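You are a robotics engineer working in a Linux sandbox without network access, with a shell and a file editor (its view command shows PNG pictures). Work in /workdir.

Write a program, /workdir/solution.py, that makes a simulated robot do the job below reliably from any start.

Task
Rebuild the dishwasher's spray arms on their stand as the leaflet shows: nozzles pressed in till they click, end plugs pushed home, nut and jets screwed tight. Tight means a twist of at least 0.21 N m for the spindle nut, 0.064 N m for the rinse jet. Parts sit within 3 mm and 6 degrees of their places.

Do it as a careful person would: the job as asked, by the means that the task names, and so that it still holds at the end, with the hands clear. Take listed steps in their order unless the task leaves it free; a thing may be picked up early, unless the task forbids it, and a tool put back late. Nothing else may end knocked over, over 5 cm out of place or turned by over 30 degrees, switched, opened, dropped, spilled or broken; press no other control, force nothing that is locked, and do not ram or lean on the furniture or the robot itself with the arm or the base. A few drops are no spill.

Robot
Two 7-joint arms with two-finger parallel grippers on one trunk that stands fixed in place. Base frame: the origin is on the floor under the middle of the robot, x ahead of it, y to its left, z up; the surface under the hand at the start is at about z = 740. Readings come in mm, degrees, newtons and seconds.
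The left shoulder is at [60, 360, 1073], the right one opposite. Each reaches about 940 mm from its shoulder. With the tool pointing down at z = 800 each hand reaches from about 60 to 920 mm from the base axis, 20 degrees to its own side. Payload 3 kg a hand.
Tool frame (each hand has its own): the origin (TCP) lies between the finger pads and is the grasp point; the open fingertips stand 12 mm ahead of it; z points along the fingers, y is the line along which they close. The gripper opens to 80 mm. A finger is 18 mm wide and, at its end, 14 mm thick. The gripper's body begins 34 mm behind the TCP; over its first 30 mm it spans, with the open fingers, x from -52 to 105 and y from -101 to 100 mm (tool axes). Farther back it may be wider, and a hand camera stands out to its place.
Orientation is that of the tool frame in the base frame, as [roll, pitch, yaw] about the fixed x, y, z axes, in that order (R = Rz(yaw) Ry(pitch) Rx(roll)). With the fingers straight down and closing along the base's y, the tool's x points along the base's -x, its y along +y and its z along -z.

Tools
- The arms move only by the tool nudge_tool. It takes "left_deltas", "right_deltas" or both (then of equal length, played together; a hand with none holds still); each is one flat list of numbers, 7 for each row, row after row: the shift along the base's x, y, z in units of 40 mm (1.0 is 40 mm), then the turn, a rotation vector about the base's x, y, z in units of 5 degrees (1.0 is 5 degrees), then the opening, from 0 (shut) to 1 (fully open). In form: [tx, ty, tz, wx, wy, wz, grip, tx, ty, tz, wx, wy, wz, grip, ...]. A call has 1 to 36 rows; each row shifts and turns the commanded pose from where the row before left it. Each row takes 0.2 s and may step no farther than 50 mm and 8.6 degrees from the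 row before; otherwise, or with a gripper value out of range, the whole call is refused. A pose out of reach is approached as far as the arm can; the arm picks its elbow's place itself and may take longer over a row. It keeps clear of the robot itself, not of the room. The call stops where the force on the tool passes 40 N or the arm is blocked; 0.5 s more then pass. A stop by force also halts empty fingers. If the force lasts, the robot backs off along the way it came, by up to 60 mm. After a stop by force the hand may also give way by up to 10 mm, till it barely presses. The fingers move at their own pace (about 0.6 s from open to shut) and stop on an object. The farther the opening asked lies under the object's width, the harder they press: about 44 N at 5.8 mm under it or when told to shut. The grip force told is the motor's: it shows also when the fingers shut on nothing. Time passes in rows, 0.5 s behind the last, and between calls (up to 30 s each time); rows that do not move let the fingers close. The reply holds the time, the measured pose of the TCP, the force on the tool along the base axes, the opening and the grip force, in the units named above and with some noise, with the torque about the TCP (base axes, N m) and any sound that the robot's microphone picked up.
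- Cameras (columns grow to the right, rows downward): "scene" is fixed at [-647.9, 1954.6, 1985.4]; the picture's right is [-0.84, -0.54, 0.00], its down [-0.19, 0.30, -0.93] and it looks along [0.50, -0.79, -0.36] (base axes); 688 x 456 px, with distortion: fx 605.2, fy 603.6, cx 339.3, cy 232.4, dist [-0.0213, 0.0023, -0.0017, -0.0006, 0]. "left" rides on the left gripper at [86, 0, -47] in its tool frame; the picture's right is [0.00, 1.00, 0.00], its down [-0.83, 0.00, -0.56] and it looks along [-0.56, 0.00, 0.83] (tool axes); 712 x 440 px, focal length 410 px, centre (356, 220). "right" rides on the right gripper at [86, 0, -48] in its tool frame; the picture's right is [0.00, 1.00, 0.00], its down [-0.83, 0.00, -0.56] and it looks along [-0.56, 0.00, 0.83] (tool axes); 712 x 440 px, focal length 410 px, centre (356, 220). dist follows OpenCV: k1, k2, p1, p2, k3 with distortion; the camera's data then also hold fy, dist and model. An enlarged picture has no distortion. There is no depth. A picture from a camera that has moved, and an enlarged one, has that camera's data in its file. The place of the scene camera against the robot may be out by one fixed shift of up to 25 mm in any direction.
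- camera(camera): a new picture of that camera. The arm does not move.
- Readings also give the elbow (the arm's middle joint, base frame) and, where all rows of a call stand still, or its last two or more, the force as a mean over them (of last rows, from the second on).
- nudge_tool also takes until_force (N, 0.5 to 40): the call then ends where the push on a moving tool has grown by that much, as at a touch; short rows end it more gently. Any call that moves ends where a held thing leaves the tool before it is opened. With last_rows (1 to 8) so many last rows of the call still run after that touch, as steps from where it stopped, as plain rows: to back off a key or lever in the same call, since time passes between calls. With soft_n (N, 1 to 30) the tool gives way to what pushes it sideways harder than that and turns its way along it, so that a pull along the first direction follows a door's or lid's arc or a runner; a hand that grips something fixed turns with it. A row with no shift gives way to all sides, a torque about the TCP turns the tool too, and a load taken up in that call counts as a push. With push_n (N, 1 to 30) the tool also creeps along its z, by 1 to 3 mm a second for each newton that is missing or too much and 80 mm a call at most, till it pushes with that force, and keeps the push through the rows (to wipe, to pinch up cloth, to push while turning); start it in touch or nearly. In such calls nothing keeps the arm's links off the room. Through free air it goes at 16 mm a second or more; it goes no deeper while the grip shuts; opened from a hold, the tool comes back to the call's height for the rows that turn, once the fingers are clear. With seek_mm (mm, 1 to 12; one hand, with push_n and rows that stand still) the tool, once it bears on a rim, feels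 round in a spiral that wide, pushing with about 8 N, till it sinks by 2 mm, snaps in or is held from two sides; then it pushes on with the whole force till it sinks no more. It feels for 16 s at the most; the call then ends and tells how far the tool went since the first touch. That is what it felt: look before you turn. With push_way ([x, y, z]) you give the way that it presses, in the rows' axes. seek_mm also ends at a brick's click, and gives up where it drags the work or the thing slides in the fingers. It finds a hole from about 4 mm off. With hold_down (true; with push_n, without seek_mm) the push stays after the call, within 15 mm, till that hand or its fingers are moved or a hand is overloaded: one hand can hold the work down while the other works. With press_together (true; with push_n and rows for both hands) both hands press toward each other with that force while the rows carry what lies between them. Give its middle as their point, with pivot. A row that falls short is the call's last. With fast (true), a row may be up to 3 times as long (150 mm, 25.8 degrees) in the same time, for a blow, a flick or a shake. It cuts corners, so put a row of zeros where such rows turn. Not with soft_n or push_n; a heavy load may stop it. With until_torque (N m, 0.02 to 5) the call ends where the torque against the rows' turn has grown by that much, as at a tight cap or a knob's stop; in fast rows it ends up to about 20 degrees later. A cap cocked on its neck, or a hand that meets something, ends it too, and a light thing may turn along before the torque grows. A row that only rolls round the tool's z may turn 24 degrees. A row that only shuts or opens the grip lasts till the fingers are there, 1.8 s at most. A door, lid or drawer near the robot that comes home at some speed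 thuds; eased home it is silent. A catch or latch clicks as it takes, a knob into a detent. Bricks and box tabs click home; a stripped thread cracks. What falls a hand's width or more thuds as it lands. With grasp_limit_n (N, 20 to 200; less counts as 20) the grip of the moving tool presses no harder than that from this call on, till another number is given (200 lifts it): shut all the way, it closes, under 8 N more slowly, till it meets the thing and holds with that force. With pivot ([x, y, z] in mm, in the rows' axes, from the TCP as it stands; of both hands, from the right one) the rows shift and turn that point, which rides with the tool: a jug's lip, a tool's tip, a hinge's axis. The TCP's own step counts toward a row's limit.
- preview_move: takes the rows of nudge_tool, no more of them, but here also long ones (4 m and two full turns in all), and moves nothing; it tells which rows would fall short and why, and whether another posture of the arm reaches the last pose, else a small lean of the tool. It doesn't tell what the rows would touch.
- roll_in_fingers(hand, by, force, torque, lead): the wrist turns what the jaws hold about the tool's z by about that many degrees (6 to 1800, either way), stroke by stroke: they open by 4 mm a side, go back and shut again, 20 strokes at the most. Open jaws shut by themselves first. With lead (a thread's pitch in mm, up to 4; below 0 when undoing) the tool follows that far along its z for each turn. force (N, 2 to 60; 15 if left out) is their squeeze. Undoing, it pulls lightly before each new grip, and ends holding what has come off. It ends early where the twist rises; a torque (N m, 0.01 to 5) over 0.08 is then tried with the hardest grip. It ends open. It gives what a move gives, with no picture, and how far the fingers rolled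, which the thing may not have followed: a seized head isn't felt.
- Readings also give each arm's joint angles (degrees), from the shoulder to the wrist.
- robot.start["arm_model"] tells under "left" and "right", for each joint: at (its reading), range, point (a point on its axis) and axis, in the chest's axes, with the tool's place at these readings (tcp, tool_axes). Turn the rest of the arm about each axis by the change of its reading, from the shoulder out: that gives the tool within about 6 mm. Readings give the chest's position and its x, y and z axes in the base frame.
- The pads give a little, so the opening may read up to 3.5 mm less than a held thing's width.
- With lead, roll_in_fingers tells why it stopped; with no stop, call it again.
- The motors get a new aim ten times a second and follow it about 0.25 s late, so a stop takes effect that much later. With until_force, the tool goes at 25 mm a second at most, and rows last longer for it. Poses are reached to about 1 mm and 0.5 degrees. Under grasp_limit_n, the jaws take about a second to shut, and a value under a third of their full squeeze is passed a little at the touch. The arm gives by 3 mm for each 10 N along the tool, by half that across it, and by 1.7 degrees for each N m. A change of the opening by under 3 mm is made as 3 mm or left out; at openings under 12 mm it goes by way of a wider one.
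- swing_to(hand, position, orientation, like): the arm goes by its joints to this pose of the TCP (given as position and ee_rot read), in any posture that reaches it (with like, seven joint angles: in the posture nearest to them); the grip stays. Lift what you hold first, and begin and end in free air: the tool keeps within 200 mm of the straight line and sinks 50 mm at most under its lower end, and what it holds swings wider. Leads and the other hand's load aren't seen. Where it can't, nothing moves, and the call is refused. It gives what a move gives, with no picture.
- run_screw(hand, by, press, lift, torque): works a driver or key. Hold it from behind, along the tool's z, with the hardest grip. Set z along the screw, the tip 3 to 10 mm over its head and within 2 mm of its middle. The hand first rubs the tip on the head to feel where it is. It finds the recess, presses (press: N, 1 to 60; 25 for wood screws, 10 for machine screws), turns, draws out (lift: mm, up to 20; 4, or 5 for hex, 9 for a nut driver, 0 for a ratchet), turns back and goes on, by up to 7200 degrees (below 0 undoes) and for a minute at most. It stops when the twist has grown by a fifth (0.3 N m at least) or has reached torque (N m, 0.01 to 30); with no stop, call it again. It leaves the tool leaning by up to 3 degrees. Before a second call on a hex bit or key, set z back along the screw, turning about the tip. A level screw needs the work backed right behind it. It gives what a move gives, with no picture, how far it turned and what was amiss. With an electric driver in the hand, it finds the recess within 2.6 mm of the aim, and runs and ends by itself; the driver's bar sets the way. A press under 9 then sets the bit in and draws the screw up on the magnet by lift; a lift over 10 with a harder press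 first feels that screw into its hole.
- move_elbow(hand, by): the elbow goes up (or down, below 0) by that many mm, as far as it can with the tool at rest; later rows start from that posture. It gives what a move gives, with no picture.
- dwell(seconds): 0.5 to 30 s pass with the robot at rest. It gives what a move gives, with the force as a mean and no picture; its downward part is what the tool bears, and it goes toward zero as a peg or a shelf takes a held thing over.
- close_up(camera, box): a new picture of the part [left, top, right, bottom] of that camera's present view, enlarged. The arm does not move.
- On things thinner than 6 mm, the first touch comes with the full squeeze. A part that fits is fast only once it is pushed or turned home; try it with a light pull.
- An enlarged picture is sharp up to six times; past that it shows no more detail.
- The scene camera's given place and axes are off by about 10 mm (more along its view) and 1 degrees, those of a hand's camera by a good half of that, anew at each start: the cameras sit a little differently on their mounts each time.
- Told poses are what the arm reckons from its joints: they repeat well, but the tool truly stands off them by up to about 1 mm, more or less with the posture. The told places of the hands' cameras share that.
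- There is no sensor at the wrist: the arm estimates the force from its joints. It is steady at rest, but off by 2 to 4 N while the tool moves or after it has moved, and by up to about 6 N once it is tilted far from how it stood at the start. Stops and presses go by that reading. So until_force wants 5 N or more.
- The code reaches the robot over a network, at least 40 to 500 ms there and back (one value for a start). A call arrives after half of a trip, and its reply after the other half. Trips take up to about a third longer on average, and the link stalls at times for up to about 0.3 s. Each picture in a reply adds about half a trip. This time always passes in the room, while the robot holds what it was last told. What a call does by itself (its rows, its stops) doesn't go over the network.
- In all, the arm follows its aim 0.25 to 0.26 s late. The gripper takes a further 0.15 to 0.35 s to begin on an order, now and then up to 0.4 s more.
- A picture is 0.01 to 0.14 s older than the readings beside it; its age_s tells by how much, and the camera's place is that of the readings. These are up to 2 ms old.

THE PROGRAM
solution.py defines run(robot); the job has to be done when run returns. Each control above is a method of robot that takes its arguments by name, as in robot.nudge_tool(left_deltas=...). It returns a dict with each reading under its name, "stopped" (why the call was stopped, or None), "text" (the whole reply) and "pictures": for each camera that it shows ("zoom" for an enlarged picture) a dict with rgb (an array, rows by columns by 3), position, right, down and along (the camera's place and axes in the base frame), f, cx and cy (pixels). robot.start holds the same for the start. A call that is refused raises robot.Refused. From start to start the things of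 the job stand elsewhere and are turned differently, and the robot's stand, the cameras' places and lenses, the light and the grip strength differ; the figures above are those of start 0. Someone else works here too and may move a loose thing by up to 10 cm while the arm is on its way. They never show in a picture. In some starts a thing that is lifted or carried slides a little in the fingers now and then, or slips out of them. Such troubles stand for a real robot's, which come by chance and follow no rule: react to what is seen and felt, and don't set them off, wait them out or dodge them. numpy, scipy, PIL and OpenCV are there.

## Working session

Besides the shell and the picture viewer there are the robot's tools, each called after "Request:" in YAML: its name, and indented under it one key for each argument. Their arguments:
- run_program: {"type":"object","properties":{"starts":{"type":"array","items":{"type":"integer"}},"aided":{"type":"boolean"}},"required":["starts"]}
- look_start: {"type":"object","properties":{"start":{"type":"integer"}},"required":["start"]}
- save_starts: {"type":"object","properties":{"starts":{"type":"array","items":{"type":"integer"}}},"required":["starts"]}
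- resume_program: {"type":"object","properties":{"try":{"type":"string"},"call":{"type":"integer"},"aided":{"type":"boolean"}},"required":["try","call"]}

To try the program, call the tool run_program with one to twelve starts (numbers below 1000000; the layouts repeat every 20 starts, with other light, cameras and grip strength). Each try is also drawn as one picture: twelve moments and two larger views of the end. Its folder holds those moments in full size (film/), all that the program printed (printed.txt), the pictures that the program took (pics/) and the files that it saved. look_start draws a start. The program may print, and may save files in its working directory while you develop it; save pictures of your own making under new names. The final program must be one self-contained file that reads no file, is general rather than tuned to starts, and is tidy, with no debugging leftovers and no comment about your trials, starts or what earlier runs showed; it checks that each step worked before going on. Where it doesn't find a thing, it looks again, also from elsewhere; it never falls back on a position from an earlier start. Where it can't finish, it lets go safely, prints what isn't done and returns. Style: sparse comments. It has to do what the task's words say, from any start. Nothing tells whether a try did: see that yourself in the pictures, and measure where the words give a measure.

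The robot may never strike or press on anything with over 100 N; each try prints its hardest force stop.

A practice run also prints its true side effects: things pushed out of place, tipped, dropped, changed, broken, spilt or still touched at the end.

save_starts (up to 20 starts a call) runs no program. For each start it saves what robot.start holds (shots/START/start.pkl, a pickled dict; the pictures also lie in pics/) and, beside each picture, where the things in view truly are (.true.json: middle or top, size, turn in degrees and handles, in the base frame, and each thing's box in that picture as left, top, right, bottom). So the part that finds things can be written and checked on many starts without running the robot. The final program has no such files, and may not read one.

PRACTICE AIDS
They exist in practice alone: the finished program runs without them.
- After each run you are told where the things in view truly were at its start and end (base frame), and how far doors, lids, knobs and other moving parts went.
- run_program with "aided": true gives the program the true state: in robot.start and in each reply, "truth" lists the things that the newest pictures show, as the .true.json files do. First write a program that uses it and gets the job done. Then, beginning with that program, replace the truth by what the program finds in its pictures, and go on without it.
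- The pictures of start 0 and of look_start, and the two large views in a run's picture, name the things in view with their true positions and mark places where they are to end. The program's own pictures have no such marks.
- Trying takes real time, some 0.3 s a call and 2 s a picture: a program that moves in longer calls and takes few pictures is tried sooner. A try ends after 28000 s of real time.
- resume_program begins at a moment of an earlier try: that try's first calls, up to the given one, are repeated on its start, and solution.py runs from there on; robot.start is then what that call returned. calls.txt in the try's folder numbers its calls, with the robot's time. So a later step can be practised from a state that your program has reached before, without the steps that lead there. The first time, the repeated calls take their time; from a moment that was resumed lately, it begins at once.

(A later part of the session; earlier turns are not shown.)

Request:
run_program:
  starts: [65,66,67,68,69,70,71,72,73,74,75,76]
  aided: true

```text
start 65: the program ran to its end; ended at 1640 s after 779 calls; force stops 1, the hardest at 40 N; side effects: none; picture: runs/041_start65/film.png
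truly, at the start (base frame, mm): spray arm stand middle [685.0, -92.0, 793.0], turned -111.0 degrees; bearing bush middle [541.0, -321.0, 769.0], turned -99.0 degrees; steel wash arm middle [656.0, 302.0, 774.0], turned -3.0 degrees; square coupling middle [535.0, -388.0, 775.0], turned -99.0 degrees; steel rinse arm middle [634.0, -470.0, 768.0], turned -99.0 degrees; thrust ring middle [605.0, -331.0, 764.0], turned -99.0 degrees; arm end plug middle [711.0, 186.0, 775.0], turned -96.0 degrees; arm end plug middle [779.0, 183.0, 775.0], turned -96.0 degrees; spindle nut middle [685.0, -404.0, 768.0], turned -99.0 degrees; blue wash nozzle middle [543.0, 238.0, 763.0], turned -93.0 degrees; blue wash nozzle middle [598.0, 235.0, 763.0], turned -93.0 degrees; blue wash nozzle middle [505.0, 110.0, 748.0], turned 146.0 degrees; blue wash nozzle middle [650.0, 173.0, 763.0], turned -93.0 degrees; red wash nozzle middle [475.0, 227.0, 748.0], turned 75.0 degrees; red wash nozzle middle [620.0, 376.0, 748.0], turned 27.0 degrees; rinse jet middle [773.0, -358.0, 765.0], turned -99.0 degrees
truly, at the end (base frame, mm): spray arm stand middle [685.0, -92.0, 793.0], turned -111.0 degrees; bearing bush middle [685.0, -92.0, 779.0], turned -134.0 degrees; steel wash arm middle [685.0, -92.0, 788.0], turned -111.0 degrees; steel rinse arm middle [686.0, -92.0, 820.0], turned -112.0 degrees; thrust ring middle [686.0, -92.0, 832.0], turned -106.0 degrees; arm end plug middle [738.0, 44.0, 782.0], turned 69.0 degrees; arm end plug middle [632.0, -227.0, 782.0], turned -112.0 degrees; spindle nut middle [685.0, -92.0, 844.0], turned -118.0 degrees; blue wash nozzle middle [655.0, -168.0, 795.0], turned -114.0 degrees; blue wash nozzle middle [667.0, -137.0, 795.0], turned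 156.0 degrees; blue wash nozzle middle [715.0, -16.0, 795.0], turned 99.0 degrees; blue wash nozzle middle [702.0, -47.0, 795.0], turned -116.0 degrees; red wash nozzle middle [727.0, 16.0, 795.0], turned 112.0 degrees; red wash nozzle middle [643.0, -200.0, 795.0], turned 141.0 degrees; rinse jet middle [771.0, -126.0, 829.0], turned -81.0 degrees; rinse jet middle [600.0, -58.0, 829.0], turned -82.0 degrees

start 66: the program ran to its end; ended at 1373 s after 639 calls; force stops 0; side effects: none; picture: runs/041_start66/film.png
truly, at the start (base frame, mm): spray arm stand middle [595.0, -25.0, 793.0], turned 9.0 degrees; bearing bush middle [460.0, -265.0, 769.0], turned -84.0 degrees; steel wash arm middle [577.0, 450.0, 774.0], turned -3.0 degrees; square coupling middle [472.0, -331.0, 775.0], turned -84.0 degrees; steel rinse arm middle [588.0, -386.0, 768.0], turned -84.0 degrees; thrust ring middle [525.0, -259.0, 764.0], turned -84.0 degrees; arm end plug middle [631.0, 333.0, 775.0], turned -96.0 degrees; arm end plug middle [699.0, 330.0, 775.0], turned -96.0 degrees; spindle nut middle [621.0, -309.0, 768.0], turned -84.0 degrees; blue wash nozzle middle [464.0, 386.0, 763.0], turned -93.0 degrees; blue wash nozzle middle [519.0, 383.0, 763.0], turned -93.0 degrees; blue wash nozzle middle [516.0, 323.0, 763.0], turned -93.0 degrees; blue wash nozzle middle [571.0, 320.0, 763.0], turned -93.0 degrees; red wash nozzle middle [461.0, 326.0, 763.0], turned -93.0 degrees; red wash nozzle middle [402.0, 362.0, 748.0], turned 37.0 degrees; rinse jet middle [694.0, -241.0, 765.0], turned -84.0 degrees
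truly, at the end (base frame, mm): spray arm stand middle [595.0, -26.0, 793.0], turned 9.0 degrees; bearing bush middle [595.0, -25.0, 779.0], turned -51.0 degrees; steel wash arm middle [595.0, -26.0, 788.0], turned 8.0 degrees; square coupling middle [595.0, -26.0, 807.0], turned -82.0 degrees; steel rinse arm middle [595.0, -26.0, 820.0], turned 7.0 degrees; thrust ring middle [595.0, -26.0, 832.0], turned -61.0 degrees; arm end plug middle [739.0, -5.0, 782.0], turned 9.0 degrees; arm end plug middle [452.0, -46.0, 782.0], turned -172.0 degrees; spindle nut middle [595.0, -26.0, 844.0], turned -110.0 degrees; blue wash nozzle middle [643.0, -19.0, 795.0], turned -85.0 degrees; blue wash nozzle middle [676.0, -14.0, 795.0], turned -99.0 degrees; blue wash nozzle middle [548.0, -33.0, 795.0], turned 126.0 degrees; blue wash nozzle middle [514.0, -37.0, 795.0], turned -99.0 degrees; red wash nozzle middle [710.0, -9.0, 795.0], turned -54.0 degrees; red wash nozzle middle [480.0, -42.0, 796.0], turned -127.0 degrees; rinse jet middle [584.0, 66.0, 829.0], turned -80.0 degrees

start 67: the program ran to its end; ended at 1586 s after 756 calls; force stops 0; side effects: none; picture: runs/041_start67/film.png
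truly, at the start (base frame, mm): spray arm stand middle [582.0, -94.0, 793.0], turned -13.0 degrees; bearing bush middle [498.0, -260.0, 769.0], turned -88.0 degrees; steel wash arm middle [595.0, 375.0, 774.0], turned 0.0 degrees; square coupling middle [506.0, -327.0, 775.0], turned -88.0 degrees; steel rinse arm middle [618.0, -389.0, 768.0], turned -88.0 degrees; thrust ring middle [563.0, -258.0, 764.0], turned -88.0 degrees; arm end plug middle [655.0, 261.0, 775.0], turned -94.0 degrees; arm end plug middle [723.0, 261.0, 775.0], turned -94.0 degrees; spindle nut middle [655.0, -315.0, 768.0], turned -88.0 degrees; blue wash nozzle middle [425.0, 312.0, 748.0], turned -60.0 degrees; blue wash nozzle middle [600.0, 172.0, 748.0], turned 50.0 degrees; blue wash nozzle middle [540.0, 245.0, 763.0], turned -90.0 degrees; blue wash nozzle middle [595.0, 245.0, 763.0], turned -90.0 degrees; red wash nozzle middle [500.0, 176.0, 748.0], turned -70.0 degrees; red wash nozzle middle [595.0, 305.0, 763.0], turned -90.0 degrees; rinse jet middle [733.0, -252.0, 765.0], turned -88.0 degrees
truly, at the end (base frame, mm): spray arm stand middle [581.0, -95.0, 793.0], turned -13.0 degrees; steel wash arm middle [581.0, -95.0, 788.0], turned -13.0 degrees; square coupling middle [581.0, -95.0, 807.0], turned -104.0 degrees; steel rinse arm middle [581.0, -95.0, 820.0], turned -14.0 degrees; arm end plug middle [440.0, -62.0, 782.0], turned 166.0 degrees; arm end plug middle [723.0, -128.0, 782.0], turned -13.0 degrees; spindle nut middle [581.0, -95.0, 844.0], turned -102.0 degrees; blue wash nozzle middle [501.0, -76.0, 795.0], turned 121.0 degrees; blue wash nozzle middle [661.0, -114.0, 795.0], turned -88.0 degrees; blue wash nozzle middle [534.0, -84.0, 795.0], turned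 -148.0 degrees; red wash nozzle middle [468.0, -68.0, 795.0], turned -8.0 degrees; red wash nozzle middle [694.0, -122.0, 795.0], turned 17.0 degrees; rinse jet middle [604.0, -6.0, 829.0], turned -100.0 degrees; rinse jet middle [559.0, -184.0, 829.0], turned -102.0 degrees

start 68: the program ran to its end; ended at 1798 s after 783 calls; force stops 0; side effects: none; picture: runs/041_start68/film.png
truly, at the start (base frame, mm): spray arm stand middle [626.0, 66.0, 793.0], turned -165.0 degrees; bearing bush middle [504.0, -250.0, 769.0], turned -73.0 degrees; steel wash arm middle [645.0, 475.0, 774.0], turned 0.0 degrees; square coupling middle [529.0, -313.0, 775.0], turned -73.0 degrees; steel rinse arm middle [653.0, -343.0, 768.0], turned -73.0 degrees; thrust ring middle [566.0, -231.0, 764.0], turned -73.0 degrees; arm end plug middle [705.0, 361.0, 775.0], turned -94.0 degrees; arm end plug middle [773.0, 361.0, 775.0], turned -94.0 degrees; spindle nut middle [670.0, -261.0, 768.0], turned -73.0 degrees; blue wash nozzle middle [472.0, 344.0, 748.0], turned -80.0 degrees; blue wash nozzle middle [467.0, 369.0, 748.0], turned 151.0 degrees; blue wash nozzle middle [561.0, 527.0, 748.0], turned -84.0 degrees; blue wash nozzle middle [683.0, 280.0, 748.0], turned -14.0 degrees; red wash nozzle middle [514.0, 279.0, 748.0], turned -89.0 degrees; red wash nozzle middle [645.0, 405.0, 763.0], turned -90.0 degrees; rinse jet middle [728.0, -180.0, 765.0], turned -73.0 degrees
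truly, at the end (base frame, mm): spray arm stand middle [625.0, 66.0, 793.0], turned -165.0 degrees; steel wash arm middle [625.0, 66.0, 788.0], turned 15.0 degrees; square coupling middle [625.0, 66.0, 807.0], turned -76.0 degrees; steel rinse arm middle [626.0, 66.0, 820.0], turned 14.0 degrees; arm end plug middle [765.0, 103.0, 782.0], turned 14.0 degrees; arm end plug middle [485.0, 29.0, 782.0], turned -165.0 degrees; spindle nut middle [625.0, 66.0, 844.0], turned -94.0 degrees; blue wash nozzle middle [546.0, 45.0, 796.0], turned -91.0 degrees; blue wash nozzle middle [671.0, 78.0, 796.0], turned -75.0 degrees; blue wash nozzle middle [704.0, 87.0, 795.0], turned 75.0 degrees; blue wash nozzle middle [579.0, 54.0, 795.0], turned 119.0 degrees; red wash nozzle middle [737.0, 96.0, 795.0], turned -176.0 degrees; red wash nozzle middle [513.0, 36.0, 795.0], turned -105.0 degrees; rinse jet middle [603.0, 155.0, 829.0], turned -71.0 degrees; rinse jet middle [649.0, -23.0, 829.0], turned -73.0 degrees

start 69: the program ran to its end; ended at 1624 s after 753 calls; force stops 0; side effects: none; picture: runs/041_start69/film.png
truly, at the start (base frame, mm): spray arm stand middle [603.0, -69.0, 793.0], turned -118.0 degrees; bearing bush middle [477.0, -357.0, 769.0], turned -93.0 degrees; steel wash arm middle [595.0, 325.0, 774.0], turned 0.0 degrees; square coupling middle [479.0, -425.0, 775.0], turned -93.0 degrees; steel rinse arm middle [586.0, -496.0, 768.0], turned -93.0 degrees; thrust ring middle [542.0, -361.0, 764.0], turned -93.0 degrees; arm end plug middle [655.0, 211.0, 775.0], turned -94.0 degrees; arm end plug middle [723.0, 211.0, 775.0], turned -94.0 degrees; spindle nut middle [629.0, -425.0, 768.0], turned -93.0 degrees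; blue wash nozzle middle [449.0, 126.0, 748.0], turned -9.0 degrees; blue wash nozzle middle [533.0, 127.0, 748.0], turned -165.0 degrees; blue wash nozzle middle [582.0, 126.0, 748.0], turned -76.0 degrees; blue wash nozzle middle [425.0, 279.0, 748.0], turned 4.0 degrees; red wash nozzle middle [485.0, 195.0, 763.0], turned -90.0 degrees; red wash nozzle middle [595.0, 255.0, 763.0], turned -90.0 degrees; rinse jet middle [712.0, -369.0, 765.0], turned -93.0 degrees
truly, at the end (base frame, mm): spray arm stand middle [603.0, -69.0, 793.0], turned -118.0 degrees; steel wash arm middle [603.0, -70.0, 788.0], turned 62.0 degrees; steel rinse arm middle [603.0, -69.0, 820.0], turned 62.0 degrees; thrust ring middle [603.0, -69.0, 832.0], turned -98.0 degrees; arm end plug middle [536.0, -199.0, 782.0], turned -118.0 degrees; arm end plug middle [671.0, 59.0, 782.0], turned 63.0 degrees; spindle nut middle [603.0, -69.0, 844.0], turned -116.0 degrees; blue wash nozzle middle [565.0, -143.0, 796.0], turned -12.0 degrees; blue wash nozzle middle [581.0, -113.0, 795.0], turned -37.0 degrees; blue wash nozzle middle [626.0, -28.0, 796.0], turned 91.0 degrees; blue wash nozzle middle [641.0, 3.0, 796.0], turned 47.0 degrees; red wash nozzle middle [657.0, 33.0, 795.0], turned -88.0 degrees; red wash nozzle middle [549.0, -173.0, 795.0], turned -103.0 degrees; rinse jet middle [684.0, -112.0, 829.0], turned -88.0 degrees; rinse jet middle [522.0, -26.0, 829.0], turned -110.0 degrees

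start 70: the program ran to its end; ended at 1603 s after 756 calls; force stops 0; side effects: none; picture: runs/041_start70/film.png
truly, at the start (base frame, mm): spray arm stand middle [550.0, 97.0, 793.0], turned 52.0 degrees; bearing bush middle [469.0, -130.0, 769.0], turned -100.0 degrees; steel wash arm middle [592.0, 518.0, 774.0], turned -6.0 degrees; square coupling middle [462.0, -197.0, 775.0], turned -100.0 degrees; steel rinse arm middle [560.0, -280.0, 768.0], turned -100.0 degrees; thrust ring middle [533.0, -141.0, 764.0], turned -100.0 degrees; arm end plug middle [641.0, 398.0, 775.0], turned -100.0 degrees; arm end plug middle [708.0, 392.0, 775.0], turned -100.0 degrees; spindle nut middle [611.0, -215.0, 768.0], turned -100.0 degrees; blue wash nozzle middle [459.0, 317.0, 748.0], turned 128.0 degrees; blue wash nozzle middle [442.0, 273.0, 748.0], turned -167.0 degrees; blue wash nozzle middle [525.0, 394.0, 763.0], turned -96.0 degrees; blue wash nozzle middle [600.0, 319.0, 750.0], turned -177.0 degrees; red wash nozzle middle [499.0, 578.0, 748.0], turned 30.0 degrees; red wash nozzle middle [585.0, 448.0, 763.0], turned -96.0 degrees; rinse jet middle [700.0, -169.0, 765.0], turned -100.0 degrees
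truly, at the end (base frame, mm): spray arm stand middle [550.0, 97.0, 793.0], turned 52.0 degrees; steel wash arm middle [550.0, 98.0, 788.0], turned 52.0 degrees; square coupling middle [550.0, 97.0, 807.0], turned -128.0 degrees; steel rinse arm middle [551.0, 97.0, 820.0], turned -129.0 degrees; thrust ring middle [550.0, 98.0, 832.0], turned -108.0 degrees; arm end plug middle [461.0, -16.0, 782.0], turned -128.0 degrees; arm end plug middle [639.0, 213.0, 782.0], turned 51.0 degrees; spindle nut middle [550.0, 97.0, 844.0], turned -110.0 degrees; blue wash nozzle middle [580.0, 136.0, 795.0], turned -123.0 degrees; blue wash nozzle middle [500.0, 33.0, 796.0], turned -38.0 degrees; blue wash nozzle middle [521.0, 60.0, 795.0], turned -92.0 degrees; blue wash nozzle middle [601.0, 162.0, 795.0], turned 117.0 degrees; red wash nozzle middle [621.0, 189.0, 795.0], turned 52.0 degrees; red wash nozzle middle [479.0, 6.0, 795.0], turned -91.0 degrees; rinse jet middle [479.0, 155.0, 829.0], turned -95.0 degrees; rinse jet middle [623.0, 40.0, 829.0], turned -99.0 degrees

start 71: the program ran to its end; ended at 1898 s after 772 calls; force stops 0; side effects: none; picture: runs/041_start71/film.png
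truly, at the start (base frame, mm): spray arm stand middle [577.0, -27.0, 793.0], turned 29.0 degrees; bearing bush middle [392.0, -244.0, 769.0], turned -92.0 degrees; steel wash arm middle [577.0, 423.0, 774.0], turned -7.0 degrees; square coupling middle [395.0, -312.0, 775.0], turned -92.0 degrees; steel rinse arm middle [503.0, -381.0, 768.0], turned -92.0 degrees; thrust ring middle [457.0, -247.0, 764.0], turned -92.0 degrees; arm end plug middle [623.0, 302.0, 775.0], turned -100.0 degrees; arm end plug middle [691.0, 294.0, 775.0], turned -100.0 degrees; spindle nut middle [545.0, -310.0, 768.0], turned -92.0 degrees; blue wash nozzle middle [460.0, 366.0, 763.0], turned -97.0 degrees; blue wash nozzle middle [543.0, 173.0, 748.0], turned -166.0 degrees; blue wash nozzle middle [391.0, 351.0, 748.0], turned -166.0 degrees; blue wash nozzle middle [562.0, 294.0, 763.0], turned -97.0 degrees; red wash nozzle middle [452.0, 307.0, 763.0], turned -97.0 degrees; red wash nozzle middle [395.0, 252.0, 748.0], turned -89.0 degrees; rinse jet middle [627.0, -252.0, 765.0], turned -92.0 degrees
truly, at the end (base frame, mm): spray arm stand middle [577.0, -27.0, 793.0], turned 29.0 degrees; steel wash arm middle [577.0, -27.0, 788.0], turned 29.0 degrees; square coupling middle [577.0, -27.0, 807.0], turned -62.0 degrees; steel rinse arm middle [577.0, -28.0, 820.0], turned -152.0 degrees; thrust ring middle [577.0, -28.0, 832.0], turned -83.0 degrees; arm end plug middle [705.0, 42.0, 782.0], turned 28.0 degrees; arm end plug middle [450.0, -96.0, 782.0], turned -152.0 degrees; spindle nut middle [577.0, -27.0, 844.0], turned -107.0 degrees; blue wash nozzle middle [535.0, -50.0, 795.0], turned -50.0 degrees; blue wash nozzle middle [620.0, -4.0, 795.0], turned 43.0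 degrees; blue wash nozzle middle [649.0, 12.0, 795.0], turned 162.0 degrees; blue wash nozzle middle [505.0, -66.0, 795.0], turned -103.0 degrees; red wash nozzle middle [679.0, 28.0, 795.0], turned -87.0 degrees; red wash nozzle middle [476.0, -83.0, 795.0], turned 12.0 degrees; rinse jet middle [534.0, 53.0, 829.0], turned -119.0 degrees; rinse jet middle [620.0, -109.0, 829.0], turned -58.0 degrees

start 72: the program ran to its end; ended at 1708 s after 768 calls; force stops 0; side effects: none; picture: runs/041_start72/film.png
truly, at the start (base frame, mm): spray arm stand middle [515.0, -7.0, 793.0], turned -38.0 degrees; bearing bush middle [404.0, -323.0, 769.0], turned -73.0 degrees; steel wash arm middle [545.0, 375.0, 774.0], turned 0.0 degrees; square coupling middle [428.0, -386.0, 775.0], turned -73.0 degrees; steel rinse arm middle [553.0, -417.0, 768.0], turned -73.0 degrees; thrust ring middle [467.0, -304.0, 764.0], turned -73.0 degrees; arm end plug middle [605.0, 261.0, 775.0], turned -94.0 degrees; arm end plug middle [673.0, 261.0, 775.0], turned -94.0 degrees; spindle nut middle [570.0, -336.0, 768.0], turned -73.0 degrees; blue wash nozzle middle [375.0, 241.0, 748.0], turned -73.0 degrees; blue wash nozzle middle [445.0, 175.0, 748.0], turned -45.0 degrees; blue wash nozzle middle [483.0, 425.0, 748.0], turned 176.0 degrees; blue wash nozzle middle [510.0, 172.0, 748.0], turned 84.0 degrees; red wash nozzle middle [435.0, 245.0, 763.0], turned -90.0 degrees; red wash nozzle middle [372.0, 294.0, 748.0], turned 23.0 degrees; rinse jet middle [629.0, -255.0, 765.0], turned -73.0 degrees
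truly, at the end (base frame, mm): spray arm stand middle [514.0, -7.0, 793.0], turned -38.0 degrees; steel wash arm middle [515.0, -7.0, 788.0], turned -38.0 degrees; square coupling middle [515.0, -7.0, 807.0], turned -128.0 degrees; steel rinse arm middle [515.0, -7.0, 820.0], turned -38.0 degrees; thrust ring middle [515.0, -7.0, 832.0], turned -54.0 degrees; arm end plug middle [400.0, 83.0, 782.0], turned 142.0 degrees; arm end plug middle [629.0, -97.0, 782.0], turned -38.0 degrees; spindle nut middle [514.0, -7.0, 844.0], turned -81.0 degrees; blue wash nozzle middle [553.0, -36.0, 795.0], turned 77.0 degrees; blue wash nozzle middle [477.0, 23.0, 795.0], turned 43.0 degrees; blue wash nozzle middle [450.0, 44.0, 795.0], turned 2.0 degrees; blue wash nozzle middle [579.0, -57.0, 795.0], turned 171.0 degrees; red wash nozzle middle [606.0, -78.0, 795.0], turned -83.0 degrees; red wash nozzle middle [423.0, 65.0, 795.0], turned 9.0 degrees; rinse jet middle [572.0, 66.0, 829.0], turned -68.0 degrees; rinse jet middle [458.0, -79.0, 829.0], turned -7.0 degrees

start 73: the program ran to its end; ended at 1557 s after 741 calls; force stops 0; side effects: none; picture: runs/041_start73/film.png
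truly, at the start (base frame, mm): spray arm stand middle [605.0, 5.0, 793.0], turned 175.0 degrees; bearing bush middle [530.0, -231.0, 769.0], turned -100.0 degrees; steel wash arm middle [632.0, 319.0, 774.0], turned -4.0 degrees; square coupling middle [523.0, -298.0, 775.0], turned -100.0 degrees; steel rinse arm middle [620.0, -382.0, 768.0], turned -100.0 degrees; thrust ring middle [594.0, -243.0, 764.0], turned -100.0 degrees; arm end plug middle [685.0, 202.0, 775.0], turned -97.0 degrees; arm end plug middle [752.0, 198.0, 775.0], turned -97.0 degrees; spindle nut middle [672.0, -317.0, 768.0], turned -100.0 degrees; blue wash nozzle middle [502.0, 129.0, 748.0], turned -17.0 degrees; blue wash nozzle middle [667.0, 120.0, 748.0], turned -73.0 degrees; blue wash nozzle middle [569.0, 193.0, 763.0], turned -94.0 degrees; blue wash nozzle middle [596.0, 123.0, 748.0], turned -104.0 degrees; red wash nozzle middle [514.0, 196.0, 763.0], turned -94.0 degrees; red wash nozzle middle [462.0, 234.0, 748.0], turned -175.0 degrees; rinse jet middle [761.0, -272.0, 765.0], turned -100.0 degrees
truly, at the end (base frame, mm): spray arm stand middle [604.0, 5.0, 793.0], turned 175.0 degrees; steel wash arm middle [604.0, 5.0, 788.0], turned -5.0 degrees; square coupling middle [604.0, 5.0, 807.0], turned -95.0 degrees; steel rinse arm middle [604.0, 4.0, 820.0], turned -5.0 degrees; thrust ring middle [604.0, 4.0, 832.0], turned -125.0 degrees; arm end plug middle [749.0, -8.0, 782.0], turned -6.0 degrees; arm end plug middle [460.0, 18.0, 782.0], turned 175.0 degrees; spindle nut middle [604.0, 5.0, 844.0], turned -127.0 degrees; blue wash nozzle middle [652.0, 1.0, 796.0], turned 40.0 degrees; blue wash nozzle middle [523.0, 12.0, 795.0], turned -125.0 degrees;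 blue wash nozzle middle [557.0, 9.0, 795.0], turned -143.0 degrees; blue wash nozzle middle [686.0, -2.0, 795.0], turned 39.0 degrees; red wash nozzle middle [720.0, -5.0, 795.0], turned -98.0 degrees; red wash nozzle middle [489.0, 15.0, 795.0], turned -19.0 degrees; rinse jet middle [597.0, -87.0, 829.0], turned -92.0 degrees; rinse jet middle [612.0, 96.0, 829.0], turned -95.0 degrees

start 74: the program ran to its end; ended at 1363 s after 674 calls; force stops 0; side effects: none; picture: runs/041_start74/film.png
truly, at the start (base frame, mm): spray arm stand middle [638.0, 28.0, 793.0], turned -78.0 degrees; bearing bush middle [523.0, -276.0, 769.0], turned -76.0 degrees; steel wash arm middle [650.0, 402.0, 774.0], turned -5.0 degrees; square coupling middle [544.0, -340.0, 775.0], turned -76.0 degrees; steel rinse arm middle [666.0, -378.0, 768.0], turned -76.0 degrees; thrust ring middle [586.0, -260.0, 764.0], turned -76.0 degrees; arm end plug middle [699.0, 283.0, 775.0], turned -98.0 degrees; arm end plug middle [767.0, 277.0, 775.0], turned -98.0 degrees; spindle nut middle [688.0, -298.0, 768.0], turned -76.0 degrees; blue wash nozzle middle [534.0, 342.0, 763.0], turned -95.0 degrees; blue wash nozzle middle [589.0, 337.0, 763.0], turned -95.0 degrees; blue wash nozzle middle [583.0, 277.0, 763.0], turned -95.0 degrees; blue wash nozzle middle [638.0, 272.0, 763.0], turned -95.0 degrees; red wash nozzle middle [543.0, 213.0, 748.0], turned -46.0 degrees; red wash nozzle middle [643.0, 332.0, 763.0], turned -95.0 degrees; rinse jet middle [752.0, -221.0, 765.0], turned -76.0 degrees
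truly, at the end (base frame, mm): spray arm stand middle [638.0, 28.0, 793.0], turned -78.0 degrees; steel wash arm middle [637.0, 28.0, 788.0], turned -78.0 degrees; square coupling middle [638.0, 28.0, 807.0], turned -78.0 degrees; steel rinse arm middle [638.0, 28.0, 820.0], turned -78.0 degrees; thrust ring middle [637.0, 28.0, 832.0], turned -80.0 degrees; arm end plug middle [668.0, -113.0, 782.0], turned -78.0 degrees; arm end plug middle [607.0, 170.0, 782.0], turned 102.0 degrees; spindle nut middle [638.0, 28.0, 844.0], turned -92.0 degrees; blue wash nozzle middle [620.0, 109.0, 795.0], turned -114.0 degrees; blue wash nozzle middle [655.0, -52.0, 795.0], turned -128.0 degrees; blue wash nozzle middle [647.0, -18.0, 795.0], turned -98.0 degrees; blue wash nozzle middle [627.0, 75.0, 795.0], turned -97.0 degrees; red wash nozzle middle [613.0, 142.0, 795.0], turned 28.0 degrees; red wash nozzle middle [662.0, -85.0, 795.0], turned -83.0 degrees; rinse jet middle [548.0, 8.0, 829.0], turned -44.0 degrees; rinse jet middle [728.0, 48.0, 829.0], turned -105.0 degrees

start 75: the program ran to its end; ended at 1838 s after 798 calls; force stops 0; side effects: none; picture: runs/041_start75/film.png
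truly, at the start (base frame, mm): spray arm stand middle [551.0, -64.0, 793.0], turned 11.0 degrees; bearing bush middle [446.0, -330.0, 769.0], turned -81.0 degrees; steel wash arm middle [572.0, 355.0, 774.0], turned 6.0 degrees; square coupling middle [461.0, -395.0, 775.0], turned -81.0 degrees; steel rinse arm middle [580.0, -444.0, 768.0], turned -81.0 degrees; thrust ring middle [510.0, -320.0, 764.0], turned -81.0 degrees; arm end plug middle [644.0, 248.0, 775.0], turned -88.0 degrees; arm end plug middle [711.0, 255.0, 775.0], turned -88.0 degrees; spindle nut middle [608.0, -366.0, 768.0], turned -81.0 degrees; blue wash nozzle middle [543.0, 397.0, 748.0], turned -100.0 degrees; blue wash nozzle middle [408.0, 280.0, 748.0], turned -28.0 degrees; blue wash nozzle middle [455.0, 132.0, 748.0], turned -61.0 degrees; blue wash nozzle middle [586.0, 225.0, 763.0], turned -84.0 degrees; red wash nozzle middle [414.0, 224.0, 748.0], turned 52.0 degrees; red wash nozzle middle [579.0, 285.0, 763.0], turned -84.0 degrees; rinse jet middle [678.0, -294.0, 765.0], turned -81.0 degrees
truly, at the end (base frame, mm): spray arm stand middle [551.0, -64.0, 793.0], turned 11.0 degrees; steel wash arm middle [551.0, -64.0, 788.0], turned 11.0 degrees; square coupling middle [551.0, -64.0, 807.0], turned -79.0 degrees; steel rinse arm middle [551.0, -64.0, 820.0], turned 10.0 degrees; thrust ring middle [551.0, -65.0, 832.0], turned -116.0 degrees; arm end plug middle [409.0, -92.0, 782.0], turned -168.0 degrees; arm end plug middle [693.0, -36.0, 782.0], turned 11.0 degrees; spindle nut middle [551.0, -64.0, 844.0], turned -104.0 degrees; blue wash nozzle middle [504.0, -73.0, 796.0], turned -138.0 degrees; blue wash nozzle middle [598.0, -54.0, 795.0], turned 25.0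 degrees; blue wash nozzle middle [632.0, -48.0, 795.0], turned -77.0 degrees; blue wash nozzle middle [471.0, -80.0, 795.0], turned -98.0 degrees; red wash nozzle middle [438.0, -87.0, 796.0], turned -117.0 degrees; red wash nozzle middle [665.0, -41.0, 795.0], turned -87.0 degrees; rinse jet middle [567.0, -154.0, 829.0], turned -79.0 degrees; rinse jet middle [535.0, 27.0, 829.0], turned -80.0 degrees

start 76: the program ran to its end; ended at 1677 s after 789 calls; force stops 0; side effects: none; picture: runs/041_start76/film.png
truly, at the start (base frame, mm): spray arm stand middle [446.0, -14.0, 793.0], turned 15.0 degrees; steel wash arm middle [482.0, 413.0, 774.0], turned -5.0 degrees; steel rinse arm middle [460.0, -418.0, 768.0], turned -89.0 degrees; arm end plug middle [531.0, 294.0, 775.0], turned -98.0 degrees; arm end plug middle [599.0, 288.0, 775.0], turned -98.0 degrees; spindle nut middle [498.0, -344.0, 768.0], turned -89.0 degrees; blue wash nozzle middle [366.0, 353.0, 763.0], turned -95.0 degrees; blue wash nozzle middle [286.0, 284.0, 748.0], turned 135.0 degrees; blue wash nozzle middle [380.0, 186.0, 748.0], turned 41.0 degrees; blue wash nozzle middle [488.0, 211.0, 748.0], turned -127.0 degrees; red wash nozzle middle [361.0, 293.0, 763.0], turned -95.0 degrees; red wash nozzle middle [476.0, 343.0, 763.0], turned -95.0 degrees; rinse jet middle [576.0, -282.0, 765.0], turned -89.0 degrees; rinse jet middle [578.0, -342.0, 765.0], turned -89.0 degrees; grey draining board middle [458.0, -340.0, 750.0], turned -89.0 degrees; spray arm leaflet middle [767.0, -29.0, 873.0], turned -89.0 degrees
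truly, at the end (base frame, mm): spray arm stand middle [446.0, -14.0, 793.0], turned 15.0 degrees; steel wash arm middle [446.0, -14.0, 788.0], turned 15.0 degrees; square coupling middle [446.0, -15.0, 807.0], turned -75.0 degrees; steel rinse arm middle [446.0, -14.0, 820.0], turned 15.0 degrees; arm end plug middle [585.0, 24.0, 782.0], turned 15.0 degrees; spindle nut middle [446.0, -14.0, 844.0], turned -117.0 degrees; blue wash nozzle middle [399.0, -27.0, 795.0], turned -109.0 degrees; blue wash nozzle middle [492.0, -2.0, 795.0], turned -59.0 degrees; blue wash nozzle middle [525.0, 7.0, 795.0], turned 76.0 degrees; red wash nozzle middle [557.0, 16.0, 795.0], turned -99.0 degrees; rinse jet middle [423.0, 75.0, 829.0], turned -74.0 degrees; rinse jet middle [469.0, -103.0, 829.0], turned -72.0 degrees
```

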